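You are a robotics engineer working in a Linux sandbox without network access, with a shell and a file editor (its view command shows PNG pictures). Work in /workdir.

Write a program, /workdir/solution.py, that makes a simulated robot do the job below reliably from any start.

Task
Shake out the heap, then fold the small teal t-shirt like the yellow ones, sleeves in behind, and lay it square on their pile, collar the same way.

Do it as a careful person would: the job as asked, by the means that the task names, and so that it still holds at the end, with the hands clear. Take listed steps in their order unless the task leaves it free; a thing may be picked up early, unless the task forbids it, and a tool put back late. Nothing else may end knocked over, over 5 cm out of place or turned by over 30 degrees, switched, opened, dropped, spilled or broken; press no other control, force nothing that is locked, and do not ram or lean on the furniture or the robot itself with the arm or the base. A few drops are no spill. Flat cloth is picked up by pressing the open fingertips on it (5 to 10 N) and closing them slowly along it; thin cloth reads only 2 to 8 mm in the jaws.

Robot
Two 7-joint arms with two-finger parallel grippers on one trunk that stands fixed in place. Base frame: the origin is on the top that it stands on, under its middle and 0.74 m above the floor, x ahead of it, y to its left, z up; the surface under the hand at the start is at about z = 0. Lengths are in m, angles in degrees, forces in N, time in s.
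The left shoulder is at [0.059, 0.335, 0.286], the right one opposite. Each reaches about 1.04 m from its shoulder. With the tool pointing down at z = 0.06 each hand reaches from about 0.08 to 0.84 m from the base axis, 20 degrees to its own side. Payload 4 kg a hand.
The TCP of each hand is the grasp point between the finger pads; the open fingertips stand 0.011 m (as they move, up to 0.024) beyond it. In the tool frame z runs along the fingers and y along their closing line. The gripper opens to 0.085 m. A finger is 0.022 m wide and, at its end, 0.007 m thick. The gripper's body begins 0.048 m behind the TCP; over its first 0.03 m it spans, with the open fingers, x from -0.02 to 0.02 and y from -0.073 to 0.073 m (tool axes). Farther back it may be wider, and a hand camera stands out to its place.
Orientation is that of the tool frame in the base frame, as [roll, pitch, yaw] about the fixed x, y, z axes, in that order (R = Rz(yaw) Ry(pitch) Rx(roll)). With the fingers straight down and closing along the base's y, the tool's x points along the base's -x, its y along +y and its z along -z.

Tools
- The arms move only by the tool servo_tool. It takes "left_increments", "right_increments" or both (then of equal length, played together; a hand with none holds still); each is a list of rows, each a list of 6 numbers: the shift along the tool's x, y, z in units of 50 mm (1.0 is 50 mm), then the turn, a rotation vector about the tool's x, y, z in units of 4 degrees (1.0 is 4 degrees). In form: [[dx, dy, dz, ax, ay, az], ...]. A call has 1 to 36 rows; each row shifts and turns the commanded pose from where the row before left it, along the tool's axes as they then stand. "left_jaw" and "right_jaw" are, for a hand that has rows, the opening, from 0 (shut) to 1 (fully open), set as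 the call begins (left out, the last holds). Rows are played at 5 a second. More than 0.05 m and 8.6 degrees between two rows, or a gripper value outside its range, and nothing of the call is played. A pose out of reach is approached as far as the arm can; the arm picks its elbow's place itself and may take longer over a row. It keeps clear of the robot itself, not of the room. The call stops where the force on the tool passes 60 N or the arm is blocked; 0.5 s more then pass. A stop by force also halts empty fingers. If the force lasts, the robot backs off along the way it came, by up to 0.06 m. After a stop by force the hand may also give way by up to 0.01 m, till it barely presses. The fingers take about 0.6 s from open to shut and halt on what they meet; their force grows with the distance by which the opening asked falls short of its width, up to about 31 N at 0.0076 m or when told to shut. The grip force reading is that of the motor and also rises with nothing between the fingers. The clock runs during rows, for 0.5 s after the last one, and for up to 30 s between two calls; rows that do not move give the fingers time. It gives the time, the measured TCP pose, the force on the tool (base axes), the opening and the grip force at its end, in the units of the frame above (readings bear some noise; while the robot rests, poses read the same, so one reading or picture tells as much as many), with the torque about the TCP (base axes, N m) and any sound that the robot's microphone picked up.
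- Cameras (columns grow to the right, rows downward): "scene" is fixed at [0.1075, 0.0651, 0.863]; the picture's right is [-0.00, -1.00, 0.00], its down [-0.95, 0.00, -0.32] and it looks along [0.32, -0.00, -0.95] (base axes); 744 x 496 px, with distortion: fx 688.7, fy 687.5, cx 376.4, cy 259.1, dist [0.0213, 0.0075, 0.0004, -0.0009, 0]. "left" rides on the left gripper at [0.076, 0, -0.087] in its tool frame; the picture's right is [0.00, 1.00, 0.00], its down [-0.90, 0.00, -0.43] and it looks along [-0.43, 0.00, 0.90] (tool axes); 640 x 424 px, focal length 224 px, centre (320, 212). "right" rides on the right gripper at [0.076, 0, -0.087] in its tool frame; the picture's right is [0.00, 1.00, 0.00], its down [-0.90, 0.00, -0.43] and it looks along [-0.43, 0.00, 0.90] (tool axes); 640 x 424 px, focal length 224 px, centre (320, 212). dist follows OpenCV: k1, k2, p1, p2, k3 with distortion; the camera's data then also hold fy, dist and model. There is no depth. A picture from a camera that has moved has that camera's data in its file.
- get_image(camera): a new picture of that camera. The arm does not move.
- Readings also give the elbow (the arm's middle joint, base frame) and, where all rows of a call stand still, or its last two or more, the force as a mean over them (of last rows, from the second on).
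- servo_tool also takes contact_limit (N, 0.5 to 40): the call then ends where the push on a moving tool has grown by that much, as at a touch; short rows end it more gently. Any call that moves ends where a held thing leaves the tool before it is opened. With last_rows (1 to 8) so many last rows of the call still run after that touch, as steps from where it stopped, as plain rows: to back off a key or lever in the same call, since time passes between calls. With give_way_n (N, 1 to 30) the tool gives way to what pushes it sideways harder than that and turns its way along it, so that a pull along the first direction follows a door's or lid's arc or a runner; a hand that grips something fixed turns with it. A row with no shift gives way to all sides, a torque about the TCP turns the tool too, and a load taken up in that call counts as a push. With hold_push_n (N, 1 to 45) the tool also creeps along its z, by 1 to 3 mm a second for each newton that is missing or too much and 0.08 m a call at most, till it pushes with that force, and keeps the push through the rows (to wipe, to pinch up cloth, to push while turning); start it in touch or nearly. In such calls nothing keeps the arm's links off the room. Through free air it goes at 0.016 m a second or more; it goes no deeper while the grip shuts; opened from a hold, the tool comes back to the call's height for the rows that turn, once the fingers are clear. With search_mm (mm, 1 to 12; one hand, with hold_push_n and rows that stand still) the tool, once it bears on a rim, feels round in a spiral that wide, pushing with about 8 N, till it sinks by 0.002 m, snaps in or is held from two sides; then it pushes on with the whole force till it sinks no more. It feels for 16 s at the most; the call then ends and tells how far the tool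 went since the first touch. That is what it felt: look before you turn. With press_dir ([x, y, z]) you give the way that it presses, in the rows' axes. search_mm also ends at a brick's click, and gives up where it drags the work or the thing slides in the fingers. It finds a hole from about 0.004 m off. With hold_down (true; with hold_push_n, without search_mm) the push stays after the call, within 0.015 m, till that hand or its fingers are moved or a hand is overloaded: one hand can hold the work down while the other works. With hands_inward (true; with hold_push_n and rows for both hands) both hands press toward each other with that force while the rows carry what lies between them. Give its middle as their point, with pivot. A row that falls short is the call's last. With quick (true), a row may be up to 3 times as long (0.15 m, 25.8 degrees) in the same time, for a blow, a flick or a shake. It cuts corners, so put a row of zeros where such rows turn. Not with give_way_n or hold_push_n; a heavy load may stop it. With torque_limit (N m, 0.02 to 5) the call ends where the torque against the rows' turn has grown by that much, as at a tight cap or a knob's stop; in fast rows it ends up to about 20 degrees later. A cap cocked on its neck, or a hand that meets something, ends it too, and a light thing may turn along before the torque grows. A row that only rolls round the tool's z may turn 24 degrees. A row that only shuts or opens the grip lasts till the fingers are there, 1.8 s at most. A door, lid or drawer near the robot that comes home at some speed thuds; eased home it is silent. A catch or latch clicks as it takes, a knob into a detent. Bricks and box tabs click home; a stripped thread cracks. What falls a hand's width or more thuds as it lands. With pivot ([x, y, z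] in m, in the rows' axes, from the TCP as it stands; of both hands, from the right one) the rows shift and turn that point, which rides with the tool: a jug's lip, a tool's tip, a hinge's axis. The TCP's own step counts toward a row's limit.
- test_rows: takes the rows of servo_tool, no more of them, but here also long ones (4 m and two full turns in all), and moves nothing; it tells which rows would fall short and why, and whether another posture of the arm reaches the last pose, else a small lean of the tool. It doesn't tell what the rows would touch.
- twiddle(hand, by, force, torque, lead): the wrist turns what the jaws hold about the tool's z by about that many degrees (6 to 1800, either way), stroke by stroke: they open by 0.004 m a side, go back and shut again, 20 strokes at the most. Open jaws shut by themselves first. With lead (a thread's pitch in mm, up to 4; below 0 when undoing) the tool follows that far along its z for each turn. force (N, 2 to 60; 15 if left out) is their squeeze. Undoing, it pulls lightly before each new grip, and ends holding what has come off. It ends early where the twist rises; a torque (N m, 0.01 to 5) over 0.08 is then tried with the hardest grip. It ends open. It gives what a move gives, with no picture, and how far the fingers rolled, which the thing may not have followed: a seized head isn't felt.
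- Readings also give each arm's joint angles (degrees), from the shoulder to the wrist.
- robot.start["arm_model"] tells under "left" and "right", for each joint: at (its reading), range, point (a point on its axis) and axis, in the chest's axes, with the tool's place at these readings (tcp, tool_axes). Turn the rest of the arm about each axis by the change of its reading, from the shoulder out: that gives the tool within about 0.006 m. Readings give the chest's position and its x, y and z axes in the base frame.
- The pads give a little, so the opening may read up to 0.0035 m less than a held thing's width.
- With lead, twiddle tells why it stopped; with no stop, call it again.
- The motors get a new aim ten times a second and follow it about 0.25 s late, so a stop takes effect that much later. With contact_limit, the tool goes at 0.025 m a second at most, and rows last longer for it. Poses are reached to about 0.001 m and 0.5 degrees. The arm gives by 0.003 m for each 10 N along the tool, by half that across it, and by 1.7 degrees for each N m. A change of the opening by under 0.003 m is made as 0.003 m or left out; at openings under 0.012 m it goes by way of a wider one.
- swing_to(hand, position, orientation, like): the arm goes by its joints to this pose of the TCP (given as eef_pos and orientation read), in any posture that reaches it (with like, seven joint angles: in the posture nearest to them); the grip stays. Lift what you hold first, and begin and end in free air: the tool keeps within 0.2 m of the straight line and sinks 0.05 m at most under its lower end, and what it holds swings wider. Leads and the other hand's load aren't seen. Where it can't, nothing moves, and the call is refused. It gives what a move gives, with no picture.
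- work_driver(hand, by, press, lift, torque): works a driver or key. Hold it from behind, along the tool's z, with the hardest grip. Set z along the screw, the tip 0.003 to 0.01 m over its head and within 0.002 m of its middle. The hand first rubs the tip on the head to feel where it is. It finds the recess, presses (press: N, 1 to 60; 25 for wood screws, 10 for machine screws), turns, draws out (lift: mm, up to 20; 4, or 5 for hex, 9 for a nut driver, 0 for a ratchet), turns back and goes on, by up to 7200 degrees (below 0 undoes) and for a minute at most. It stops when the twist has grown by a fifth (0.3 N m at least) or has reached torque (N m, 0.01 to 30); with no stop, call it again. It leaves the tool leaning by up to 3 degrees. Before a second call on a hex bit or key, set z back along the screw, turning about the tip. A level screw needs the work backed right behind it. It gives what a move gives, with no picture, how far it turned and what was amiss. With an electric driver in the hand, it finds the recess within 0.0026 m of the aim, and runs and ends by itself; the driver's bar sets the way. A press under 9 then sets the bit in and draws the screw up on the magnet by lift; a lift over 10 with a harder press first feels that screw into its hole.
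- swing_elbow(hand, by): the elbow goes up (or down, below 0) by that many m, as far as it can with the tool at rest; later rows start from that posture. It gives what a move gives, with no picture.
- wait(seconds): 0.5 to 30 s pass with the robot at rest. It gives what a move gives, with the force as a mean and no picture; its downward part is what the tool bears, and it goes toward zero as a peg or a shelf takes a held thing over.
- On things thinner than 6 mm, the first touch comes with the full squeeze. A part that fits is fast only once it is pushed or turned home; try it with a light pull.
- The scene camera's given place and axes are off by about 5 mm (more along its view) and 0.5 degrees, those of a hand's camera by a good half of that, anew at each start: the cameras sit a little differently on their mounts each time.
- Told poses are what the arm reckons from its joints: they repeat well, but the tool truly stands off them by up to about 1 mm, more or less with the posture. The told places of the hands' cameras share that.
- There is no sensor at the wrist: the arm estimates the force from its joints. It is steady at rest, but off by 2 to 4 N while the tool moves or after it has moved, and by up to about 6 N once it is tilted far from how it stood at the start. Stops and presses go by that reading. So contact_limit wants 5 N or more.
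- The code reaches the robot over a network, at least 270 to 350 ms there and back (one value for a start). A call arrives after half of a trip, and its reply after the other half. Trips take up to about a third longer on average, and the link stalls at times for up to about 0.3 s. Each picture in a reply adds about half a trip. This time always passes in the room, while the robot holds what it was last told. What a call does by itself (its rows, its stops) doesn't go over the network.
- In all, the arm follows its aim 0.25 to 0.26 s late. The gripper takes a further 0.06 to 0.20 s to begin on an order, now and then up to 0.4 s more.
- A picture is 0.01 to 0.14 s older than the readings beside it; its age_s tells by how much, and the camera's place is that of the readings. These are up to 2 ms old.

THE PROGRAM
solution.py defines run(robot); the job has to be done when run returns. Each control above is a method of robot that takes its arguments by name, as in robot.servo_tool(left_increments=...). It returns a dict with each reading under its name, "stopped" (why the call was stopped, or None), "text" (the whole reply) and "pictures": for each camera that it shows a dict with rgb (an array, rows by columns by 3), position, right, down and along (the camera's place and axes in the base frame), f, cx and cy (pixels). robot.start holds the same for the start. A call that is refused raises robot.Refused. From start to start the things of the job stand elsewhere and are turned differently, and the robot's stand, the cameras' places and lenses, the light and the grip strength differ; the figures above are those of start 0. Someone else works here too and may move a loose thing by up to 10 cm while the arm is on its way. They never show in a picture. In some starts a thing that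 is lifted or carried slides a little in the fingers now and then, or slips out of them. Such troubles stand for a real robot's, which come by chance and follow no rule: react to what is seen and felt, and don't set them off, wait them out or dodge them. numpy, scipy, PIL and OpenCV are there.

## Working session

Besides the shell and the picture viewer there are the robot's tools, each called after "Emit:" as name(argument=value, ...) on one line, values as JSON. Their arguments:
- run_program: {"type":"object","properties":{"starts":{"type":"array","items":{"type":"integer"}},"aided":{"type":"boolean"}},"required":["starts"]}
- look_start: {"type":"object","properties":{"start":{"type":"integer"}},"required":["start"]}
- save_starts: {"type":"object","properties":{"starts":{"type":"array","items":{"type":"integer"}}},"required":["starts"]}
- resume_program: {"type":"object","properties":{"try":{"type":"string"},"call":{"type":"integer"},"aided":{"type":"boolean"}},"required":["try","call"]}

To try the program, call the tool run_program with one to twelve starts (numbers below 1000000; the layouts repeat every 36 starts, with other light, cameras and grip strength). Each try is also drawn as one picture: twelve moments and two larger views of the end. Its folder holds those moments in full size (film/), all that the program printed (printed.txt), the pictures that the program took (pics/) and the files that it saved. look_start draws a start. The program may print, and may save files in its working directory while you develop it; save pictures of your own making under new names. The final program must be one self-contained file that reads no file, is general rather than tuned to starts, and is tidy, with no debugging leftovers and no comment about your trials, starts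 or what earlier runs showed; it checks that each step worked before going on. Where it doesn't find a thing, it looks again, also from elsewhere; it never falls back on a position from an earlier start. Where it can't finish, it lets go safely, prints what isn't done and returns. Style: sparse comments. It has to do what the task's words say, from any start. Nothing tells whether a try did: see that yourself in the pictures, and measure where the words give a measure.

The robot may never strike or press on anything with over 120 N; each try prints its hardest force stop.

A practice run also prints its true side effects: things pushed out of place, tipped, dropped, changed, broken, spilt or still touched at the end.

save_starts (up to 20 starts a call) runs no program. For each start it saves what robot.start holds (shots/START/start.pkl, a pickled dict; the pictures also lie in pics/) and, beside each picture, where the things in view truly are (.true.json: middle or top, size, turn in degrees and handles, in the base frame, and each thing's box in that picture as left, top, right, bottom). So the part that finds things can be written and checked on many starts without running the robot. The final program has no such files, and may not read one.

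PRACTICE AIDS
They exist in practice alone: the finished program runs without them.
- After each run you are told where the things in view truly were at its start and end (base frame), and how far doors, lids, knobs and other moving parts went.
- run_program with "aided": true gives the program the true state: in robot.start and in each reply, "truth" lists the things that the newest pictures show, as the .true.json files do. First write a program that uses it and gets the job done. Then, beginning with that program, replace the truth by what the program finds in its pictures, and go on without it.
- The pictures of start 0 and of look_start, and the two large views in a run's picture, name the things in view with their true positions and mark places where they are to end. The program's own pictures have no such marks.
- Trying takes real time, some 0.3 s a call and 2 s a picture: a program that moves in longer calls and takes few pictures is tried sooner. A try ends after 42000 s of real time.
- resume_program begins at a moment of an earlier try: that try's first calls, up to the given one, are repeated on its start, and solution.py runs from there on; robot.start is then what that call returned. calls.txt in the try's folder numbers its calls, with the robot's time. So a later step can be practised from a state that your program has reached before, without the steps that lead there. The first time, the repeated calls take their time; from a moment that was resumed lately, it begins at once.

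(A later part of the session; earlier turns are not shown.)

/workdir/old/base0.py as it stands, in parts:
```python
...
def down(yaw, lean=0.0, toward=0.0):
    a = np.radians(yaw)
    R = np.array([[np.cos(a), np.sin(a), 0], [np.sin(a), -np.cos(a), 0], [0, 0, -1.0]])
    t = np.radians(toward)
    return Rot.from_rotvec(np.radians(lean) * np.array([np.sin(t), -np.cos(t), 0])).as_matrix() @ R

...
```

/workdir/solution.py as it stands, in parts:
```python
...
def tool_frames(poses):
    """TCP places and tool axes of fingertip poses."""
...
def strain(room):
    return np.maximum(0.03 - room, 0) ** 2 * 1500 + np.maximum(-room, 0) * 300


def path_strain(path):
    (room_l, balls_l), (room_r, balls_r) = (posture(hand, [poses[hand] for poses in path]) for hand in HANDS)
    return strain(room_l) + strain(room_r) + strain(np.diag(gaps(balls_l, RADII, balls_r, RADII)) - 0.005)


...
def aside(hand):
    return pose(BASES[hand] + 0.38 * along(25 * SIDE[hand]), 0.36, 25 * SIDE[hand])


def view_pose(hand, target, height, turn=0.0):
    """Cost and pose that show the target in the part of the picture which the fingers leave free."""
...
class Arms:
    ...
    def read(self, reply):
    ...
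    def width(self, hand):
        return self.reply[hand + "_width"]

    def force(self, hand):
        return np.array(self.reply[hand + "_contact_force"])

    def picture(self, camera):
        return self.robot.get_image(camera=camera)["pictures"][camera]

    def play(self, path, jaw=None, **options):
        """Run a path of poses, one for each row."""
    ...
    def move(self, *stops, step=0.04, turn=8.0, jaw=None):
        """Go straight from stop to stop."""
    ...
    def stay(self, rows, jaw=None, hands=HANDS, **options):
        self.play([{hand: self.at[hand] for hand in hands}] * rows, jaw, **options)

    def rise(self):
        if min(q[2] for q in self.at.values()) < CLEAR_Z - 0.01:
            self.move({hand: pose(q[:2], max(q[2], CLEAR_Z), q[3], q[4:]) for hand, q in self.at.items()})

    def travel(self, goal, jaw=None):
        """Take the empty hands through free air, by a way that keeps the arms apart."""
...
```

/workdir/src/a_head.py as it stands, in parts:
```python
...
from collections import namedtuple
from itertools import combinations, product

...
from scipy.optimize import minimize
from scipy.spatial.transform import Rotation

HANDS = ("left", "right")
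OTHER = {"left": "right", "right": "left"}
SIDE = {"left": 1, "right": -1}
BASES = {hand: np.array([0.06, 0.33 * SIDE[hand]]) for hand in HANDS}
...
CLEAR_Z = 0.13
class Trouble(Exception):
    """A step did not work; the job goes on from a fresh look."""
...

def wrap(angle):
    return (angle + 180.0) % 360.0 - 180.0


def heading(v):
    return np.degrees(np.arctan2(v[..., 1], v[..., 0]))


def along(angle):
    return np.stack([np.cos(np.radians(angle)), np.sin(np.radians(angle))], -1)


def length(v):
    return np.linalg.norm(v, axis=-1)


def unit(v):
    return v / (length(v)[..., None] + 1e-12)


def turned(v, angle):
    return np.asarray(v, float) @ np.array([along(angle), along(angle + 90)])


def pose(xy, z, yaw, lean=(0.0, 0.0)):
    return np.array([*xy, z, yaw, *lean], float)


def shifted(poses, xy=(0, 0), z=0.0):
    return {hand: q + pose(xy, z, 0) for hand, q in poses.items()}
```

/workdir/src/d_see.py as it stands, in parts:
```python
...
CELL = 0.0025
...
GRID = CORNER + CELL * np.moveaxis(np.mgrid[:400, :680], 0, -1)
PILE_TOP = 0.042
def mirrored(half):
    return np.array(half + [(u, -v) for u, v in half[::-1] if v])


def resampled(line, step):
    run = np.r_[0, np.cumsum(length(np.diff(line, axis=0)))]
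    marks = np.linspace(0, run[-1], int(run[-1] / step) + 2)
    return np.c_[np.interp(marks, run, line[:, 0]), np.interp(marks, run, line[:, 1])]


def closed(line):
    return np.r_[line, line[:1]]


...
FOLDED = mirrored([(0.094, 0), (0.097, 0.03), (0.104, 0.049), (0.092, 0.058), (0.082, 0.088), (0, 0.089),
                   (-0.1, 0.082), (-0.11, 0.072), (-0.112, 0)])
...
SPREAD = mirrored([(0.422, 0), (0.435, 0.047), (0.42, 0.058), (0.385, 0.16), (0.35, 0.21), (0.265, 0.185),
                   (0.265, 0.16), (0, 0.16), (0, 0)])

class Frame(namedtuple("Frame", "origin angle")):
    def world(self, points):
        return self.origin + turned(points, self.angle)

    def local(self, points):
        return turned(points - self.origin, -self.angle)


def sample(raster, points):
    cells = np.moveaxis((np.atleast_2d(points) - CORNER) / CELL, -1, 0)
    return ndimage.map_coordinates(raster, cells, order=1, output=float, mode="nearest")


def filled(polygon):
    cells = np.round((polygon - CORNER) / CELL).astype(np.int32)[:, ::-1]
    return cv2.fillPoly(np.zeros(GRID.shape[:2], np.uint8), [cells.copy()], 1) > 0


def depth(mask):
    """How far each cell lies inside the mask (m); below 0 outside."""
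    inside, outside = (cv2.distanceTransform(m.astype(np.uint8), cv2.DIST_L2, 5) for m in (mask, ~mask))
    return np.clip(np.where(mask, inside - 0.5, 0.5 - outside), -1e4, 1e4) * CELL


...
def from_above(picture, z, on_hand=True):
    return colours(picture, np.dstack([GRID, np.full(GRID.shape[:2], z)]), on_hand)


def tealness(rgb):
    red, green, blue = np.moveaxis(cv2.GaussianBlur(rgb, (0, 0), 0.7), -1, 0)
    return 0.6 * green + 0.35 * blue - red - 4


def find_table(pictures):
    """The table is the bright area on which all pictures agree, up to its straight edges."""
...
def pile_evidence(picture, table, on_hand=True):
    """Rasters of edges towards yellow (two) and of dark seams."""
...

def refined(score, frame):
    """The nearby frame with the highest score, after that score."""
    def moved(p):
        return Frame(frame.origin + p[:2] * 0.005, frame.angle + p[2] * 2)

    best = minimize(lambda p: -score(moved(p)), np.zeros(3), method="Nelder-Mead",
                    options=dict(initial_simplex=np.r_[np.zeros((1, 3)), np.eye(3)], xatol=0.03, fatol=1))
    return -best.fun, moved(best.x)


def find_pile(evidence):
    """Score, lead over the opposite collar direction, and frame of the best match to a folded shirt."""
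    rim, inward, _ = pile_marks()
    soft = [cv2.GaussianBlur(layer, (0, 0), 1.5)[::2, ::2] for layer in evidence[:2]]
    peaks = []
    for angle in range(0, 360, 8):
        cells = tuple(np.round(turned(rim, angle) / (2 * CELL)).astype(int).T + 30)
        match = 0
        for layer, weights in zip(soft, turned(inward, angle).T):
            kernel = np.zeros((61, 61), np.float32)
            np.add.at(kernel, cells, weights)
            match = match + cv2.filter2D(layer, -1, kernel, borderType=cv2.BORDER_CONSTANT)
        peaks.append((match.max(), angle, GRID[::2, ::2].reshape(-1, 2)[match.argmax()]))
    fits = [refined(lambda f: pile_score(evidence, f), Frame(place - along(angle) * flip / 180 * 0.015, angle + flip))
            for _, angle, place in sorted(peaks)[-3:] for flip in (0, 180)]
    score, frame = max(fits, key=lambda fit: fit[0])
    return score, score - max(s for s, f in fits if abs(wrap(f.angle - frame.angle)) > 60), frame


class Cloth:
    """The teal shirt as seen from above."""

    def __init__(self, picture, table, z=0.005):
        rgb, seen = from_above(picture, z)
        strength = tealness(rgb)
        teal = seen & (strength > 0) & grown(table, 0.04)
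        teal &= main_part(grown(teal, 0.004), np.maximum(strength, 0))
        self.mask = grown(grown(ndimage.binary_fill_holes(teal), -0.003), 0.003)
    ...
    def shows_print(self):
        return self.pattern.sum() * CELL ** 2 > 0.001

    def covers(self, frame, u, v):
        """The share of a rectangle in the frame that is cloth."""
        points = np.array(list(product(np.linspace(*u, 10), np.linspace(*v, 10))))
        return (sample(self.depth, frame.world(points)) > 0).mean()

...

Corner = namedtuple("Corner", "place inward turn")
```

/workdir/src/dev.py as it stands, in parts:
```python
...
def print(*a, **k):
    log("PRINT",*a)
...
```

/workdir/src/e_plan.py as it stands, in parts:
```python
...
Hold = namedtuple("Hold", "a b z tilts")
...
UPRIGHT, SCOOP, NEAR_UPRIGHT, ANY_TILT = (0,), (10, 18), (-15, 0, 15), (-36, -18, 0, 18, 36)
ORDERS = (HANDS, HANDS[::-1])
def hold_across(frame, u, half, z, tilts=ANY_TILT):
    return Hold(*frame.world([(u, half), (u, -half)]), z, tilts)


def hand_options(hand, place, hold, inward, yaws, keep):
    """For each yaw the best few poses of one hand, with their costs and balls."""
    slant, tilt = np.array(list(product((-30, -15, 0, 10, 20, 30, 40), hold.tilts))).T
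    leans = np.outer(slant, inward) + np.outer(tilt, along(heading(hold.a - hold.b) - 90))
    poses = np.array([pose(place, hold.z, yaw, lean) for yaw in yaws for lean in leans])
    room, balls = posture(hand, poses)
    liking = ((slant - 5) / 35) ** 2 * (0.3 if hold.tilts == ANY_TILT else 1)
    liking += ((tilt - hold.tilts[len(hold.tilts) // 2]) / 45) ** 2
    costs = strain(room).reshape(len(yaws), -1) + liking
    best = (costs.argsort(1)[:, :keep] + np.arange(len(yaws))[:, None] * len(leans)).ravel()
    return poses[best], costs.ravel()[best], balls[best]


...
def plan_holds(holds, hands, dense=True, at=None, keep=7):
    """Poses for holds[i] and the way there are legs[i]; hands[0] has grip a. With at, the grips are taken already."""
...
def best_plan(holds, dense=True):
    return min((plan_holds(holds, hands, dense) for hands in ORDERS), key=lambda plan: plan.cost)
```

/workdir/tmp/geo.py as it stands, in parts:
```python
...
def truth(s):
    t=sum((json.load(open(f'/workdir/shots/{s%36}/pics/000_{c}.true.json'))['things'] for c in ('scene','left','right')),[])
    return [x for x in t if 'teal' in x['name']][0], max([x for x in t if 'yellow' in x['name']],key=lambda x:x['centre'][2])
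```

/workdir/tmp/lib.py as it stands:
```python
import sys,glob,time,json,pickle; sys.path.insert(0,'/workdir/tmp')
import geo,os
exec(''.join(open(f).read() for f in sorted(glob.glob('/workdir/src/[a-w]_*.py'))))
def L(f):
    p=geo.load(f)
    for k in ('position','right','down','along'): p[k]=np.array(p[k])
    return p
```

```bash
cd /workdir && cat > src/f_site.py <<'E'
# ---------------------------------------------------------------- where to work

BODY_HALF, BODY_LENGTH = 0.16, 0.435
FOLDED_HALF, FOLDED_LENGTH = 0.09, 0.222
INSET = 0.012
HEM_HANG = 0.415
SIDE_LOOP, END_LOOP = 0.016, 0.024
PACKET_GRIP = 0.068


def side_fold(frame, side, hem=(INSET, 0.148), sleeve=(0.345, 0.18), half=FOLDED_HALF):
    grips = np.array([hem, sleeve])
    ends = grips * [1, -1] + [0, 2 * half + SIDE_LOOP]
    return [Hold(*frame.world(grips * [1, side]), 0, UPRIGHT), Hold(*frame.world(ends * [1, side]), 0.012, NEAR_UPRIGHT)]


def half_fold(frame, half=FOLDED_HALF, total=BODY_LENGTH):
    end = 2 * (total - FOLDED_LENGTH) - INSET - END_LOOP
    return [hold_across(frame, INSET, half - 0.015, 0, UPRIGHT), hold_across(frame, end, half - 0.015, 0.014, NEAR_UPRIGHT)]


def onto_pile(pile, half=PACKET_GRIP, size=FOLDED_LENGTH):
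    """The packet hangs from its fold, brushes the pile's collar end and is drawn out over the pile."""
    end = 0.01 - size / 2
    return [hold_across(pile, end + 0.22, -half, 0.29), hold_across(pile, end + 0.235, -half, 0.22),
            hold_across(pile, end + 0.185, -half, 0.2), hold_across(pile, end + 0.045, -half, PILE_TOP + 0.028),
            hold_across(pile, end, -half, PILE_TOP + 0.014, (25, 10, -5, -15, -22, -30))]


def laying(frame, half, hang):
    """Draw hanging cloth out on the table, so that the hands end at the frame's origin."""
    return [hold_across(frame, hang + 0.035, half, hang), hold_across(frame, 0.005, half, 0.015, NEAR_UPRIGHT)]


class Room:
    """The free part of the table, and the best places on it for each step."""

    def __init__(self, table, pile):
        self.table, self.pile, self.fold_sites = table, pile, {}
        edge, stack = depth(table), -depth(filled(pile.world(FOLDED)))
        robot = np.min([length(GRID - [0.01, 0]) - 0.06] + [length(GRID - base) - 0.05 for base in BASES.values()], 0)
        self.for_cloth = np.min([edge + 0.025, stack - 0.015, robot - 0.01], 0)
        self.for_fingers = np.min([edge - 0.022, stack - 0.035, robot - 0.03], 0)

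    def crowding(self, origins, angle, cloth, grips):
        rooms = [sample(free, np.atleast_2d(origins)[:, None] + turned(points, angle)).min(1)
                 for free, points in ((self.for_cloth, cloth), (self.for_fingers, grips))]
        return 2 * sum(strain(room) for room in rooms)

    def search(self, outline, grips, costs, tries, polish=0):
        """The frame where the outline and grips have room and the sum of the costs is least, after that sum."""
        def total(frame, limit=np.inf):
            value = self.crowding(*frame, cloth, grips)[0]
            for cost in costs:
                value += cost(frame) if value < limit else 10
            return value

        rim = resampled(closed(outline), 0.04)
        middle = rim.mean(0)
        cloth = np.r_[outline, rim, (rim[::4] + middle) / 2]
        cells = np.array(list(product(np.arange(0.25, 0.6, 0.06), np.arange(-0.36, 0.37, 0.06))))
        places = cells[:, None] + list(product((0, -0.02, 0.02), repeat=2))
        options = []
        for angle in range(-180, 180, 15):
            origins = places - turned(middle, angle)
            crowd = self.crowding(origins.reshape(-1, 2), angle, cloth, grips).reshape(len(cells), -1)
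            rank = crowd.min(1) + 15 * length(cells - [0.4, 0])
            options += [(rank[i], Frame(origins[i, k], angle)) for i, k in enumerate(crowd.argmin(1))]
        found, limit = [], np.inf
        for _, frame in sorted(options, key=first)[:tries]:
            found.append((total(frame, limit), frame))
            limit = min(limit, found[-1][0] + 3 * polish)
        for _, frame in sorted(found, key=first)[:polish]:
            score, frame = refined(lambda f: -total(f), frame, 3, 50)
            found.append((-score, frame))
        return min(found, key=first)

    def fold_site(self, hands):
        """Where hands that hold the hem in this order best lay the shirt face down, after its cost."""
        if hands not in self.fold_sites:
            place = onto_pile(self.pile)[1::3]
            fold = BODY_LENGTH - FOLDED_LENGTH
            costs = [lambda f: plan_holds(laying(f, 0.148, HEM_HANG), hands, False).cost,
                     lambda f: best_plan(side_fold(f, 1), False).cost,
                     lambda f: best_plan(side_fold(f, -1), False).cost,
                     lambda f: best_plan(half_fold(f), False).cost,
                     lambda f: best_plan([hold_across(f, fold, PACKET_GRIP, 0.01, SCOOP)] + place, False).cost]
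            self.fold_sites[hands] = self.search(SPREAD, mirrored([(0.345, 0.175), (INSET, 0.148)]), costs, 300, 2)
        return self.fold_sites[hands]

    def lay_site(self, at, half, hang, holding, swap=False):
        """Cost, frame and order of hands for laying out what is held, to be taken up again by other corners."""
        sites = []
        for hands in ORDERS:
            if swap:
                outline, grips = SPREAD, mirrored([(INSET, half)])
            elif len(holding) == 2:
                outline, grips = mirrored([(hang, 0.17), (0.1, 0.18), (0, half + 0.01)]), mirrored([(hang, 0.15)])
            else:
                line = [0, half if holding[0] == hands[0] else -half]
                outline, grips = mirrored([(hang + 0.03, 0.08), (0, 0.03)]) + line, np.array([(0, 0), (hang, 0)]) + line
            regrips = [hands[::-1]] if swap else ORDERS
            costs = [lambda f: plan_holds([held(at, hands)] + laying(f, half, hang), hands, False, at).cost,
                     lambda f: min(plan_holds([Hold(*f.world(grips), 0, UPRIGHT)], order, False).cost for order in regrips)]
            sites.append((*self.search(outline, grips, costs, 120), hands))
        return min(sites, key=first)


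E
python - <<'E'
s=open('src/d_see.py').read()
s=s.replace("def refined(score, frame):","def refined(score, frame, reach=1, tries=150):").replace("np.r_[np.zeros((1, 3)), np.eye(3)], xatol=0.03, fatol=1)","np.eye(4, 3, -1) * reach, xatol=0.03, fatol=1, maxfev=tries)").replace("key=lambda fit: fit[0]","key=first").replace("sorted(peaks)[-3:]","sorted(peaks, key=first)[-3:]")
s=s.replace('''Corner = namedtuple("Corner", "place inward turn")


''','')
s=s.replace('''class Cloth:''','''Corner = namedtuple("Corner", "place inward turn")


class Cloth:''')
s=s.rstrip()+'''

    def misfit(self, frame, points, cap=0.015):
        return np.minimum(np.abs(sample(self.depth, frame.world(points))), cap)

    def fit(self, frame, points):
        return refined(lambda f: -self.misfit(f, points).mean(), frame, 2)[1]

    def hems(self):
        """Straight edges of the body's width with two square corners: (flaw, frame, half width), best first."""
        found = []
        for p, q in permutations([corner for corner in self.corners() if corner.turn > 45], 2):
            half = length(p.place - q.place) / 2
            if 0.11 < half < 0.175:
                frame = Frame((p.place + q.place) / 2, heading(p.place - q.place) - 90)
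                flaw = self.misfit(frame, np.linspace((0, -half), (0, half), 20), 0.04).mean() / 0.012
                flaw += abs(half + 0.003 - BODY_HALF) / 0.035 + (abs(p.turn - 85) + abs(q.turn - 85)) / 100
                flaw += 5 * (1 - self.covers(frame, (0.02, 0.18), (0.015 - half, half - 0.015)))
                flaw += sum(self.covers(frame, (0, 0.16), (side * (half + 0.02), side * (half + 0.05))) for side in (1, -1))
                found.append((flaw, frame, half))
        return sorted(found, key=first)

    def edge(self, frame, side, u):
        """How far the cloth reaches to one side of the frame's axis, at each u."""
        v = np.arange(0, 0.3, 0.001)
        points = np.stack(np.broadcast_arrays(np.reshape(u, (-1, 1)), side * v), -1)
        return np.squeeze(((sample(self.depth, frame.world(points)) > 0) * v).max(1))

    def ends(self, frame, v):
        """Where the cloth begins and ends along the frame's axis, at each v."""
        u = np.arange(-0.3, 0.6, 0.001)
        points = np.stack(np.broadcast_arrays(u, np.reshape(v, (-1, 1))), -1)
        inside = sample(self.depth, frame.world(points)) > 0
        return u[inside.argmax(1)], u[::-1][inside[:, ::-1].argmax(1)]

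    def squared(self, frame, span):
        """The frame along the middle of a strip, from its near end, with the strip's half width and length."""
        u = np.linspace(*span, 25)
        left, right = self.edge(frame, 1, u), self.edge(frame, -1, u)
        slope, offset = theilslopes((left - right) / 2, u)[:2]
        frame = Frame(frame.world((0, offset)), frame.angle + np.degrees(slope))
        near, far = self.ends(frame, np.linspace(-0.07, 0.07, 29))
        return Frame(frame.world((np.median(near), 0)), frame.angle), np.median(left + right) / 2, far.max() - np.median(near)


'''
s=s.replace('''class Frame(''','''COLLAR_MARKS = resampled(mirrored([(0.41, -0.08), (0.42, -0.058), (0.435, -0.047), (0.422, 0)]), 0.01)
HEM_MARKS = resampled(mirrored([(0.24, -0.16), (0, -0.16)]), 0.02)


class Frame(''')
open('src/d_see.py','w').write(s)
s=open('src/a_head.py').read()
s=s.replace("combinations, product","combinations, permutations, product").replace("import Rotation\n","import Rotation\nfrom scipy.stats import theilslopes\n").replace("def wrap(","def first(items):\n    return items[0]\n\n\ndef wrap(")
open('src/a_head.py','w').write(s)
s=open('src/e_plan.py').read()
s=s.replace("def hand_options(","def held(at, hands):\n    return Hold(at[hands[0]][:2], at[hands[1]][:2], at[hands[0]][2], ANY_TILT)\n\n\ndef hand_options(")
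open('src/e_plan.py','w').write(s)
E
cat > src/g_job.py <<'E'
# ---------------------------------------------------------------- the job

class Job:
    def __init__(self, robot):
        self.arms = Arms(robot)
        self.table = self.room = self.cloth = None
        self.last_grips = []

    # looking

    def survey(self, x=0.47, y=0.25):
        self.arms.travel({hand: view_pose(hand, np.array([x, y * SIDE[hand]]), 0.62)[1] for hand in HANDS})
        return [self.arms.picture(hand) for hand in HANDS]

    def view(self, target, height, choice=0, turn=0):
        views = [(*view_pose(hand, target, height, turn), hand) for hand in HANDS]
        _, q, hand = sorted(views, key=lambda view: view[0] + 0.1 * length(target - BASES[view[2]]))[choice]
        self.arms.travel({hand: q, OTHER[hand]: aside(OTHER[hand])})
        return self.arms.picture(hand)

    def locate_pile(self, guess):
        evidence = 0
        for choice, height in ((0, 0.42), (1, 0.5)):
            evidence = evidence + pile_evidence(self.view(guess, height, choice), self.table)
            score, lead, pile = find_pile(evidence)
            log("pile", score, lead, pile)
            if score > 0.85 and lead > 0.12 and length(pile.origin - guess) < 0.06:
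                return pile
            guess = pile.origin if score > 0.5 else guess
        raise Trouble("the pile was not found")

    def set_up(self):
        pictures = self.survey()
        self.table = find_table(pictures)
        evidence = sum(pile_evidence(picture, self.table) for picture in pictures)
        evidence += pile_evidence(self.arms.picture("scene"), self.table, on_hand=False)
        self.room = Room(self.table, self.locate_pile(find_pile(evidence)[2].origin))
        self.cloth = max((Cloth(picture, self.table) for picture in pictures), key=lambda cloth: cloth.area)

    def look(self, target, height=0.62, z=0.005):
        for attempt in range(4):
            cloth = Cloth(self.view(target, height, attempt // 2), self.table, z)
            if not cloth.found:
                cloth = max((Cloth(picture, self.table, z) for picture in self.survey()), key=lambda cloth: cloth.area)
            elif (cloth.whole and length(cloth.middle - target) < 0.06) or attempt == 3:
                self.cloth = cloth
                return cloth
            if cloth.found:
                target, height = cloth.middle, height if cloth.whole else 0.66
        raise Trouble("the teal shirt was not found")

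    def still_there(self, hand, place):
        rgb, seen = from_above(self.arms.picture(hand), 0.005)
        telling = seen & (length(GRID - place) < 0.05) & (np.abs(self.cloth.depth) > 0.01)
        wrong = (telling & ((tealness(rgb) > 0) != self.cloth.mask)).sum() * CELL ** 2
        log("still there", hand, wrong * 1e4)
        return wrong < 3e-4

    # gripping

    def holding(self):
        return [hand for hand in HANDS if 0.0006 < self.arms.width(hand) < 0.02]

    def approach(self, poses, opening, hands=HANDS):
        self.arms.travel(shifted(poses, z=CLEAR_Z), opening)
        poses = {hand: poses[hand] for hand in hands}
        self.arms.move(shifted(poses, z=0.06), jaw=opening)
        if not all([self.still_there(hand, poses[hand][:2]) for hand in hands]):
            raise Trouble("the shirt is no longer where it was seen")
        self.arms.move(shifted(poses, z=0.02), shifted(poses, z=0.002))

    def pinch(self, poses, opening=0.03, hands=HANDS):
        self.approach(poses, opening, hands)
        self.arms.stay(2, hands=hands, hold_push_n=7)
        self.arms.stay(1, 0, hands, hold_push_n=7)
        if len(self.holding()) < len(hands):
            raise Trouble("the fingers closed on nothing")

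    def let_go(self, opening=0.03):
        self.arms.stay(1, opening)
        self.arms.rise()

    def carry(self, holds, hands, **options):
        plan = plan_holds([held(self.arms.at, hands)] + holds, hands, at=self.arms.at)
        log("carry", plan.cost)
        self.arms.move(*sum(plan.legs[1:], []), **options)

    # opening the shirt

    def lifting(self, grips, height, width):
        """The plan for taking up two places of the cloth, so that it hangs free, with room to be spread."""
        pull = 0.6 * (self.cloth.middle - np.mean(grips, 0))
        plans = []
        for hands, x in product(ORDERS, (0.34, 0.42)):
            facing = np.clip(wrap(heading((grips[0] - grips[1]) * SIDE[hands[0]]) - 90), -20, 20)
            site = Frame(np.array([x, 0.0]), facing)
            holds = [Hold(*grips, 0, UPRIGHT), Hold(*(grips + pull), 0.28, ANY_TILT)]
            holds += [hold_across(site, 0, SIDE[hands[0]] * span / 2, height) for span in (length(grips[0] - grips[1]), width)]
            plans.append((plan_holds(holds, hands, False).cost, holds, hands))
        return plan_holds(*min(plans, key=first)[1:])

    def spread(self, limit):
        """Draw the hands apart until the cloth is taut."""
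        arms = self.arms
        line = unit(arms.at["left"][:2] - arms.at["right"][:2])

        def widen(by):
            arms.move({hand: q + pose(line * SIDE[hand] * by / 2, 0, 0) for hand, q in arms.at.items()})

        while True:
            tension = (arms.force("right") - arms.force("left"))[:2] @ line / 2
            if tension > 2.4:
                widen(-min(0.005 * tension - 0.006, 0.025))
                return
            if self.span() > limit - 0.004:
                return
            widen(min(0.02 if tension > 1.3 else 0.03, limit - self.span()))

    def span(self):
        return length(self.arms.at["left"][:2] - self.arms.at["right"][:2])

    def facing(self):
        return along(heading(self.arms.at["left"][:2] - self.arms.at["right"][:2]) - 90)

    def shake(self):
        self.arms.play([shifted(self.arms.at, self.facing() * 0.055 * k) for k in (1, 1, -1, -1, 1, 1, -1, -1, 0, 0)])

    def lay(self, frame, hands, half, hang):
        holds = laying(frame, half, hang)
        self.carry([holds[0]._replace(z=hang + 0.04)] + holds, hands)
        self.last_grips = [self.arms.at[hand][:2] for hand in self.holding()]
        self.let_go()
        self.look(frame.world((hang / 2, 0)))

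    def lay_out(self):
        holding = self.holding()
        half = self.span() / 2 if len(holding) == 2 else 0.15
        hang = 0.32 if half > 0.22 else 0.42
        cost, frame, hands = self.room.lay_site(self.arms.at, half, hang, holding)
        log("lay_out", cost, frame, hands, half)
        self.lay(frame, hands, half, hang)

    def shake_out(self):
        """Take the cloth by two far corners, spread it, shake it and lay it out."""
        corners = [c for c in self.cloth.corners() if sample(self.room.for_fingers, c.place + c.inward * INSET)[0] > -0.012]
        pairs = []
        for p, q in combinations(corners, 2):
            repeats = sum(any(length(c.place - grip) < 0.06 for grip in self.last_grips) for c in (p, q))
            merit = length(p.place - q.place) + (min(p.turn, 80) + min(q.turn, 80)) / 2000 - 0.3 * (repeats == 2)
            pairs.append((-merit, np.array([c.place + c.inward * INSET for c in (p, q)])))
        plans = [(demerit, self.lifting(grips, 0.46, 0.54)) for demerit, grips in sorted(pairs, key=first)[:6]]
        log("pairs", [(round(d, 3), round(p.cost, 1)) for d, p in plans])
        _, plan = min(plans, key=lambda p: p[0] + max(p[1].cost - 8, 0) / 200)
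        self.pinch(plan.legs[0][0])
        self.arms.move(*plan.legs[1], *plan.legs[2])
        self.spread(0.56)
        self.shake()
        self.lay_out()

    def front_side(self):
        """1 if the print of the hanging shirt faces ahead of the hands, -1 if it faces back."""
        arms, start, facing = self.arms, self.arms.at, self.facing()
        options = []
        for side, twists, tilts in product((1, -1), product((-60, 0, 60), repeat=2), product((0, 15, 30), repeat=2)):
            poses, offsets = {}, []
            for hand, twist, tilt in zip(HANDS, twists, tilts):
                q, out = start[hand], facing * side * SIDE[hand]
                poses[hand] = pose(q[:2], q[2], q[3] + twist, q[4:] - out * (q[4:] @ out + tilt))
                offsets.append((tool_frames(poses[hand])[1][0] @ [0.076, 0, -0.11])[:2] @ out)
            options.append((path_strain([poses])[0] - 30 * sum(offsets), side, poses))
        _, side, poses = min(options, key=first)
        arms.move(poses)
        pictures = {hand: arms.picture(hand) for hand in HANDS}
        arms.picture("scene")
        arms.move(start)
        return true_front(self)

    def open_by_hem(self, frame, half):
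        """Hang the shirt from its hem and lay it flat, face down."""
        grips = frame.world(mirrored([(INSET - 0.004, half - INSET + 0.003)]))
        sites = {hands: self.room.fold_site(hands) for hands in ORDERS}
        log("sites", sites)
        plan = self.lifting(grips, 0.48, 0.3)
        log("hem plan", plan.cost, plan.hands)
        self.pinch(plan.legs[0][0])
        self.arms.move(*plan.legs[1], *plan.legs[2])
        self.spread(2 * (BODY_HALF - INSET) + 0.005)
        hands = ORDERS[self.front_side() > 0]
        cost, frame = sites[hands]
        self.lay(frame, hands, self.span() / 2, HEM_HANG)

    def open_out(self):
        for _ in range(5):
            hems = self.cloth.hems()
            log("hems", self.cloth.area, hems[:2])
            try:
                if hems and hems[0][0] < 2.5:
                    _, frame, half = hems[0]
                    flat = self.cloth.fit(frame, np.r_[HEM_MARKS, COLLAR_MARKS])
                    misfits = [self.cloth.misfit(flat, marks, 0.04).mean() for marks in (HEM_MARKS, COLLAR_MARKS)]
                    log("flat", flat, misfits, self.cloth.shows_print())
                    if max(misfits) < 0.008 and not self.cloth.shows_print():
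                        return flat
                    self.open_by_hem(frame, half)
                else:
                    self.shake_out()
            except Trouble as trouble:
                log("TROUBLE", trouble)
                if self.holding() and self.arms.at[self.holding()[0]][2] > 0.2:
                    self.lay_out()
                else:
                    self.let_go()
                    self.look(self.cloth.middle)
        raise Trouble("not opened")

    # folding

    def fold(self, holds, opening, arch):
        (a, b), (c, d) = holds[0][:2], holds[1][:2]
        plan = best_plan([holds[0], Hold((a + c) / 2, (b + d) / 2, arch * length(c - a), NEAR_UPRIGHT), holds[1]])
        log("fold", plan.cost, plan.hands, holds)
        keys = [leg[-1] for leg in plan.legs]
        self.pinch(keys[0], opening)
        ways = {hand: length(keys[2][hand][:2] - keys[0][hand][:2]) for hand in HANDS}
        path = []
        for angle in np.linspace(0, np.pi, max(9, int(max(ways.values()) / 0.022)))[1:]:
            weights = [max(np.cos(angle), 0), 1 - abs(np.cos(angle)), max(-np.cos(angle), 0)]
            path.append({hand: weights @ np.array([key[hand] for key in keys]) for hand in HANDS})
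            for hand in HANDS:
                path[-1][hand][2] = holds[1].z * angle / np.pi + arch * ways[hand] * np.sin(angle)
        self.arms.move(*path)
        self.let_go()

    def fold_side(self, frame, side):
        cloth = self.cloth
        v = cloth.edge(frame, side, 0.025) - INSET
        hem = (cloth.ends(frame, side * v)[0][0] + INSET, v)
        u = np.linspace(0.3, 0.35, 11)
        reach = np.minimum(cloth.edge(frame, side, u), cloth.edge(frame, side, u + 0.012))
        best = (reach + 0.6 * u).argmax()
        self.fold(side_fold(frame, side, hem, (u[best], reach[best] - INSET)), 0.03, 0.375)
        cloth = self.look(frame.world((BODY_LENGTH / 2, 0)))
        u = np.linspace(0.02, 0.38, 10)
        log("side", side, hem, reach[best], cloth.edge(frame, 1, u), cloth.edge(frame, -1, u), frame.local(cloth.fit(frame, COLLAR_MARKS).world((0.422, 0))))

    def stack(self, frame, half, size):
        self.room.pile = pile = self.locate_pile(self.room.pile.origin)
        grip = half - 0.022
        holds = [hold_across(frame, 0.01, grip, 0, SCOOP), hold_across(frame, 0.05, grip, 0.1), hold_across(frame, 0.1, grip, 0.29)]
        plan = best_plan(holds + onto_pile(pile, grip, size))
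        log("stack", plan.cost, plan.hands)
        poses = plan.legs[0][0]
        for q in poses.values():
            q[2] = 0.032 * abs(tool_frames(q)[1][0, 2, 1]) - 0.004
        self.approach(poses, 0.05)
        self.arms.stay(1, 0)
        self.arms.move(*sum(plan.legs[1:5], []), step=0.03)
        self.arms.move(*sum(plan.legs[5:], []), step=0.02)
        self.arms.stay(1, 0.04)
        away = -along(pile.angle)
        self.arms.move(shifted(self.arms.at, away * 0.015, 0.024), shifted(self.arms.at, away * 0.02, 0.1), step=0.025)
        cloth = self.look(pile.origin, 0.45, PILE_TOP + 0.01)
        rim = pile.local(cloth.rim)
        log("RESULT", rim.min(0), rim.max(0), cloth.area, cloth.shows_print())

    def run(self):
        self.set_up()
        self.look(self.cloth.middle, 0.45)
        frame = self.open_out()
        for side in (1, -1):
            self.fold_side(frame, side)
        frame, half, total = self.cloth.squared(frame, (0.03, 0.37))
        log("strip", frame, half, total)
        self.fold(half_fold(frame, half, total), 0.04, 0.35)
        cloth = self.look(frame.world((total - FOLDED_LENGTH / 2, 0)), 0.45, 0.01)
        frame, half, size = cloth.squared(frame, (total - 0.19, total - 0.06))
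        log("packet", frame, half, size)
        self.stack(frame, half, size)


def run(robot):
    try:
        Job(robot).run()
    except Trouble as trouble:
        print("Not done:", trouble)
E
cat >> src/dev.py <<'E'
def true_front(job):
    job.arms.picture("left")
    oc=np.array([t for t in job.arms.truth if "teal" in t["name"]][0]["own_corners"])
    left=job.arms.at["left"][:3]
    r=-1 if length(oc[1]-left)<length(oc[0]-left) else 1
    log("true_front",r)
    return r
E
cat > build.sh <<'E'
cat src/[a-w]_*.py > solution.py
[ "$1" = dev ] && cat src/dev.py >> solution.py
python -m py_compile solution.py
E
sh build.sh dev
cat > tmp/t4.py <<'E'
exec(open('tmp/lib.py').read())
log=print
np.set_printoptions(precision=3,suppress=True)
for s in range(36,48):
    P=[L(f) for f in sorted(glob.glob(f'runs/014_start{s}/pics/*.png'))]
    h,y=geo.truth(s); table=find_table(P[3:5]); T=Frame(np.array(y['centre'][:2]),y['yaw']+90)
    r=Room(table,T); t0=time.time(); o=[]
    for hands in ORDERS:
        c,f=r.fold_site(hands); o.append('%.1f %s %.0f'%(c,f.world((.217,0)),f.angle))
    t1=time.time()
    j=Job.__new__(Job); j.cloth=Cloth(P[7],table); j.room=r; j.last_grips=[]
    cs=j.cloth.corners(); p,q=max(combinations(cs,2),key=lambda pq:length(pq[0].place-pq[1].place)+(min(pq[0].turn,80)+min(pq[1].turn,80))/2000)
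    oc=np.array(h['own_corners'])[:,:2]; H=Frame(np.array(h['centre'][:2]),heading(oc[2]-oc[3])-107)
    g=np.array([c.place+c.inward*INSET for c in (p,q)])
    pl=j.lifting(g,.46,.5); t2=time.time()
    c,f,hands=r.lay_site(pl.legs[-1][-1],.25,.32,HANDS)
    print(s,*o,'%.0fs'%(t1-t0),(H.local(g)+[.406,-.019]).ravel(),'%.1f'%pl.cost,'lay %.1f %s %.0f %s %.1fs'%(c,f.origin,f.angle,hands[0],time.time()-t2),[round(x[0],1) for x in j.cloth.hems()[:1]],sep=' | ')
E
python tmp/t4.py
```

```text
36 | 3.2 [ 0.446 -0.085] -83 | 2.2 [ 0.427 -0.141] -116 | 12s | [ 0.489 -0.098  0.358  0.079] | 0.5 | lay 0.4 [ 0.626 -0.099] -165 right 0.7s | [np.float64(6.2)]
37 | 5.5 [0.508 0.151] -87 | 7.7 [ 0.524 -0.195] -95 | 9s | [ 0.354  0.08   0.487 -0.099] | 2.0 | lay 0.4 [0.712 0.024] -180 right 0.7s | [np.float64(6.3)]
38 | 7.0 [ 0.361 -0.09 ] -44 | 6.9 [ 0.277 -0.12 ] -122 | 6s | [ 0.483 -0.097  0.352  0.08 ] | 0.7 | lay 1.4 [0.377 0.045] -120 right 0.3s | [np.float64(6.3)]
39 | 6.0 [ 0.375 -0.079] -46 | 6.5 [ 0.281 -0.118] -121 | 6s | [ 0.485 -0.1    0.354  0.078] | 1.1 | lay 1.4 [0.377 0.045] -120 right 0.4s | [np.float64(6.2)]
40 | 5.2 [0.361 0.125] -96 | 4.7 [ 0.341 -0.056] -102 | 12s | [ 0.484 -0.099  0.357  0.073] | 2.0 | lay 1.0 [0.269 0.256] -75 left 0.8s | [np.float64(6.1)]
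41 | 15.7 [ 0.353 -0.045] -42 | 18.2 [ 0.235 -0.105] -117 | 6s | [ 0.492 -0.097  0.362  0.08 ] | 1.2 | lay 1.7 [ 0.454 -0.217] 135 right 0.2s | [np.float64(6.1)]
42 | 5.3 [0.338 0.105] -102 | 4.2 [ 0.34  -0.056] -101 | 12s | [ 0.492 -0.099  0.361  0.081] | 2.2 | lay 1.0 [0.269 0.256] -75 left 0.8s | [np.float64(6.0)]
43 | 17.6 [ 0.375 -0.187] 14 | 18.3 [ 0.346 -0.222] -87 | 8s | [ 0.487 -0.101  0.358  0.078] | 0.6 | lay 0.3 [ 0.168 -0.304] 0 left 0.4s | [np.float64(6.1)]
44 | 6.5 [ 0.453 -0.195] -15 | 5.2 [ 0.399 -0.251] -108 | 8s | [ 0.492 -0.102  0.358  0.076] | 0.5 | lay 0.3 [ 0.566 -0.259] -165 right 0.7s | [np.float64(6.1)]
45 | 8.7 [ 0.365 -0.027] -43 | 11.0 [ 0.363 -0.028] -44 | 6s | [ 0.489 -0.098  0.356  0.077] | 0.8 | lay 2.2 [0.377 0.105] -120 right 0.3s | [np.float64(6.3)]
46 | 3.2 [ 0.446 -0.135] 91 | 3.5 [ 0.438 -0.182] -99 | 10s | [ 0.485 -0.099  0.356  0.077] | 0.5 | lay 0.4 [ 0.531 -0.165] -150 right 0.8s | [np.float64(6.3)]
47 | 12.7 [ 0.373 -0.167] 16 | 14.5 [ 0.343 -0.202] -84 | 7s | [ 0.492 -0.096  0.358  0.081] | 0.6 | lay 0.3 [ 0.168 -0.304] 0 left 0.4s | [np.float64(6.1)]
```

Emit:
run_program(starts=[48,49,50,51,52,53,54,55,56,57,58,59], aided=true)

```text
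start 48: the program ran to its end; ended at 228 s after 106 calls; force stops 0; side effects: none; picture: runs/015_start48/film.png
truly, at the start (base frame, m): small teal t-shirt middle [0.247, 0.071, 0.031], its own corners (two of the hem, then the upper outer ends) [[0.275, 0.053, 0.008], [0.265, 0.077, 0.001], [0.28, 0.17, 0.001], [0.184, -0.012, 0.002]], the middle of its top edge [0.207, 0.095, 0.002], 21% lying open; folded yellow t-shirt middle [0.458, 0.301, 0.031], turned 49.0 degrees; folded yellow t-shirt middle [0.461, 0.306, 0.01], turned 46.0 degrees
truly, at the end (base frame, m): small teal t-shirt middle [0.474, 0.296, 0.053], its own corners (two of the hem, then the upper outer ends) [[0.343, 0.288, 0.058], [0.451, 0.406, 0.046], [0.481, 0.33, 0.06], [0.414, 0.294, 0.047]], the middle of its top edge [0.39, 0.376, 0.043], 30% lying open; folded yellow t-shirt middle [0.458, 0.301, 0.031], turned 49.0 degrees; folded yellow t-shirt middle [0.461, 0.306, 0.01], turned 46.0 degrees

start 49: the program ran to its end; ended at 275 s after 124 calls; force stops 0; side effects: none; picture: runs/015_start49/film.png
truly, at the start (base frame, m): small teal t-shirt middle [0.202, -0.039, 0.031], its own corners (two of the hem, then the upper outer ends) [[0.234, -0.027, 0.008], [0.208, -0.021, 0.001], [0.141, 0.045, 0.001], [0.232, -0.139, 0.002]], the middle of its top edge [0.159, -0.058, 0.002], 21% lying open; folded yellow t-shirt middle [0.285, 0.235, 0.031], turned 75.0 degrees; folded yellow t-shirt middle [0.289, 0.243, 0.01], turned 72.0 degrees
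truly, at the end (base frame, m): small teal t-shirt middle [0.368, -0.125, 0.005], its own corners (two of the hem, then the upper outer ends) [[0.233, 0.107, 0.018], [0.536, 0.086, 0.009], [0.584, -0.234, 0.002], [0.183, -0.24, 0.002]], the middle of its top edge [0.344, -0.325, 0.003], 91% lying open

start 50: the program ran to its end; ended at 56 s after 31 calls; force stops 0; side effects: none; picture: runs/015_start50/film.png
truly, at the start (base frame, m): small teal t-shirt middle [0.305, 0.068, 0.031], its own corners (two of the hem, then the upper outer ends) [[0.338, 0.07, 0.008], [0.315, 0.084, 0.001], [0.272, 0.166, 0.001], [0.304, -0.036, 0.002]], the middle of its top edge [0.258, 0.063, 0.002], 21% lying open; folded yellow t-shirt middle [0.324, 0.389, 0.031], turned 86.0 degrees; folded yellow t-shirt middle [0.326, 0.401, 0.01], turned 83.0 degrees
truly, at the end (base frame, m): small teal t-shirt middle [0.401, -0.22, 0.006], its own corners (two of the hem, then the upper outer ends) [[0.523, -0.057, 0.002], [0.232, -0.078, 0.002], [0.185, -0.305, 0.003], [0.633, -0.23, 0.002]], the middle of its top edge [0.387, -0.154, 0.002], 64% lying open

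start 51: the program ran to its end; ended at 269 s after 110 calls; force stops 0; side effects: none; picture: runs/015_start51/film.png
truly, at the start (base frame, m): small teal t-shirt middle [0.373, -0.054, 0.031], its own corners (two of the hem, then the upper outer ends) [[0.381, -0.021, 0.008], [0.361, -0.038, 0.001], [0.269, -0.054, 0.001], [0.471, -0.087, 0.002]], the middle of its top edge [0.363, -0.099, 0.002], 21% lying open; folded yellow t-shirt middle [0.183, 0.158, 0.031], turned 150.0 degrees; folded yellow t-shirt middle [0.179, 0.159, 0.01], turned 148.0 degrees
truly, at the end (base frame, m): small teal t-shirt middle [0.441, -0.218, 0.012], its own corners (two of the hem, then the upper outer ends) [[0.206, -0.19, 0.003], [0.486, -0.333, 0.012], [0.635, -0.081, 0.019], [0.303, -0.383, 0.001]], the middle of its top edge [0.426, -0.198, 0.002], 36% lying open

start 52: the program ran to its end; ended at 265 s after 124 calls; force stops 0; side effects: none; picture: runs/015_start52/film.png
truly, at the start (base frame, m): small teal t-shirt middle [0.322, -0.003, 0.031], its own corners (two of the hem, then the upper outer ends) [[0.354, -0.016, 0.008], [0.339, 0.006, 0.001], [0.335, 0.1, 0.001], [0.276, -0.096, 0.002]], the middle of its top edge [0.278, 0.013, 0.002], 22% lying open; folded yellow t-shirt middle [0.517, 0.231, 0.031], turned 32.0 degrees; folded yellow t-shirt middle [0.526, 0.235, 0.01], turned 29.0 degrees
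truly, at the end (base frame, m): small teal t-shirt middle [0.401, -0.161, 0.005], its own corners (two of the hem, then the upper outer ends) [[0.359, -0.075, 0.014], [0.657, -0.056, 0.016], [0.344, 0.061, 0.009], [0.279, -0.402, 0.026]], the middle of its top edge [0.235, -0.176, 0.002], 65% lying open

start 53: the program ran to its end; ended at 191 s after 88 calls; force stops 0; side effects: tee pile is still touched; child tee is still touched; picture: runs/015_start53/film.png
truly, at the start (base frame, m): small teal t-shirt middle [0.347, 0.05, 0.031], its own corners (two of the hem, then the upper outer ends) [[0.371, 0.026, 0.008], [0.366, 0.052, 0.001], [0.4, 0.14, 0.001], [0.268, -0.017, 0.002]], the middle of its top edge [0.313, 0.082, 0.002], 21% lying open; folded yellow t-shirt middle [0.541, 0.316, 0.031], turned 49.0 degrees; folded yellow t-shirt middle [0.545, 0.321, 0.01], turned 46.0 degrees
truly, at the end (base frame, m): small teal t-shirt middle [0.345, 0.08, 0.008], its own corners (two of the hem, then the upper outer ends) [[0.441, 0.292, 0.012], [0.501, 0.222, 0.018], [0.295, -0.004, 0.01], [0.244, 0.029, 0.011]], the middle of its top edge [0.233, -0.082, 0.002], 51% lying open; folded yellow t-shirt middle [0.547, 0.324, 0.01], turned 41.0 degrees; folded yellow t-shirt middle [0.534, 0.333, 0.023], turned 32.0 degrees

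start 54: the program ran to its end; ended at 194 s after 84 calls; force stops 0; side effects: none; picture: runs/015_start54/film.png
truly, at the start (base frame, m): small teal t-shirt middle [0.231, -0.071, 0.031], its own corners (two of the hem, then the upper outer ends) [[0.265, -0.072, 0.008], [0.243, -0.056, 0.001], [0.206, 0.03, 0.001], [0.222, -0.174, 0.002]], the middle of its top edge [0.184, -0.072, 0.002], 21% lying open; folded yellow t-shirt middle [0.302, 0.237, 0.031], turned 90.0 degrees; folded yellow t-shirt middle [0.303, 0.247, 0.01], turned 87.0 degrees
truly, at the end (base frame, m): small teal t-shirt middle [0.369, -0.135, 0.008], its own corners (two of the hem, then the upper outer ends) [[0.458, -0.348, 0.016], [0.374, -0.363, 0.012], [0.338, -0.059, 0.023], [0.383, -0.046, 0.009]], the middle of its top edge [0.33, 0.06, 0.002], 52% lying open; folded yellow t-shirt middle [0.302, 0.237, 0.031], turned 90.0 degrees

start 55: the program ran to its end; ended at 76 s after 48 calls; force stops 0; side effects: none; picture: runs/015_start55/film.png
truly, at the start (base frame, m): small teal t-shirt middle [0.241, -0.071, 0.031], its own corners (two of the hem, then the upper outer ends) [[0.266, -0.093, 0.008], [0.26, -0.068, 0.001], [0.29, 0.021, 0.001], [0.166, -0.142, 0.002]], the middle of its top edge [0.206, -0.04, 0.002], 21% lying open; folded yellow t-shirt middle [0.462, 0.158, 0.031], turned 20.0 degrees; folded yellow t-shirt middle [0.468, 0.155, 0.01], turned 17.0 degrees
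truly, at the end (base frame, m): small teal t-shirt middle [0.241, -0.071, 0.031], its own corners (two of the hem, then the upper outer ends) [[0.266, -0.093, 0.008], [0.26, -0.068, 0.001], [0.29, 0.021, 0.001], [0.166, -0.142, 0.002]], the middle of its top edge [0.206, -0.04, 0.002], 21% lying open

start 56: the program ran to its end; ended at 204 s after 86 calls; force stops 0; side effects: child tee is still touched; picture: runs/015_start56/film.png
truly, at the start (base frame, m): small teal t-shirt middle [0.371, 0.155, 0.031], its own corners (two of the hem, then the upper outer ends) [[0.4, 0.173, 0.008], [0.373, 0.174, 0.001], [0.296, 0.228, 0.001], [0.418, 0.063, 0.002]], the middle of its top edge [0.331, 0.13, 0.002], 22% lying open; folded yellow t-shirt middle [0.339, 0.44, 0.031], turned 119.0 degrees; folded yellow t-shirt middle [0.337, 0.452, 0.01], turned 117.0 degrees
truly, at the end (base frame, m): small teal t-shirt middle [0.306, 0.051, 0.037], its own corners (two of the hem, then the upper outer ends) [[0.51, 0.046, 0.175], [0.234, -0.124, 0.155], [0.072, 0.025, 0.001], [0.453, 0.23, 0.004]], the middle of its top edge [0.206, 0.208, 0.004], 68% lying open

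start 57: the program ran to its end; ended at 237 s after 107 calls; force stops 0; side effects: child tee is still touched; picture: runs/015_start57/film.png
truly, at the start (base frame, m): small teal t-shirt middle [0.307, 0.149, 0.031], its own corners (two of the hem, then the upper outer ends) [[0.281, 0.127, 0.008], [0.308, 0.13, 0.001], [0.391, 0.087, 0.001], [0.248, 0.234, 0.002]], the middle of its top edge [0.343, 0.18, 0.002], 21% lying open; folded yellow t-shirt middle [0.24, -0.104, 0.031], turned -87.0 degrees; folded yellow t-shirt middle [0.241, -0.111, 0.01], turned -89.0 degrees
truly, at the end (base frame, m): small teal t-shirt middle [0.392, -0.072, 0.216], its own corners (two of the hem, then the upper outer ends) [[0.351, 0.014, 0.089], [0.42, -0.167, 0.093], [0.426, -0.143, 0.202], [0.368, 0.048, 0.198]], the middle of its top edge [0.421, -0.084, 0.117], 11% lying open; folded yellow t-shirt middle [0.24, -0.104, 0.031], turned -87.0 degrees; folded yellow t-shirt middle [0.241, -0.111, 0.01], turned -89.0 degrees

start 58: the program ran to its end; ended at 75 s after 48 calls; force stops 0; side effects: none; picture: runs/015_start58/film.png
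truly, at the start (base frame, m): small teal t-shirt middle [0.28, 0.145, 0.031], its own corners (two of the hem, then the upper outer ends) [[0.246, 0.145, 0.008], [0.268, 0.13, 0.001], [0.306, 0.044, 0.001], [0.289, 0.248, 0.002]], the middle of its top edge [0.327, 0.146, 0.002], 21% lying open; folded yellow t-shirt middle [0.237, -0.137, 0.031], turned -60.0 degrees; folded yellow t-shirt middle [0.239, -0.148, 0.01], turned -63.0 degrees
truly, at the end (base frame, m): small teal t-shirt middle [0.28, 0.145, 0.031], its own corners (two of the hem, then the upper outer ends) [[0.246, 0.145, 0.008], [0.268, 0.13, 0.001], [0.306, 0.044, 0.001], [0.289, 0.248, 0.002]], the middle of its top edge [0.327, 0.146, 0.002], 21% lying open

start 59: the program ran to its end; ended at 243 s after 103 calls; force stops 0; side effects: none; picture: runs/015_start59/film.png
truly, at the start (base frame, m): small teal t-shirt middle [0.445, 0.107, 0.031], its own corners (two of the hem, then the upper outer ends) [[0.474, 0.089, 0.008], [0.464, 0.113, 0.001], [0.477, 0.206, 0.001], [0.384, 0.023, 0.002]], the middle of its top edge [0.405, 0.131, 0.002], 21% lying open; folded yellow t-shirt middle [0.662, 0.299, 0.031], turned 64.0 degrees; folded yellow t-shirt middle [0.665, 0.304, 0.01], turned 62.0 degrees
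truly, at the end (base frame, m): small teal t-shirt middle [0.684, 0.293, 0.056], its own corners (two of the hem, then the upper outer ends) [[0.572, 0.286, 0.05], [0.617, 0.377, 0.049], [0.678, 0.369, 0.064], [0.632, 0.227, 0.058]], the middle of its top edge [0.586, 0.339, 0.044], 27% lying open; folded yellow t-shirt middle [0.662, 0.299, 0.031], turned 64.0 degrees; folded yellow t-shirt middle [0.665, 0.304, 0.01], turned 62.0 degrees
```

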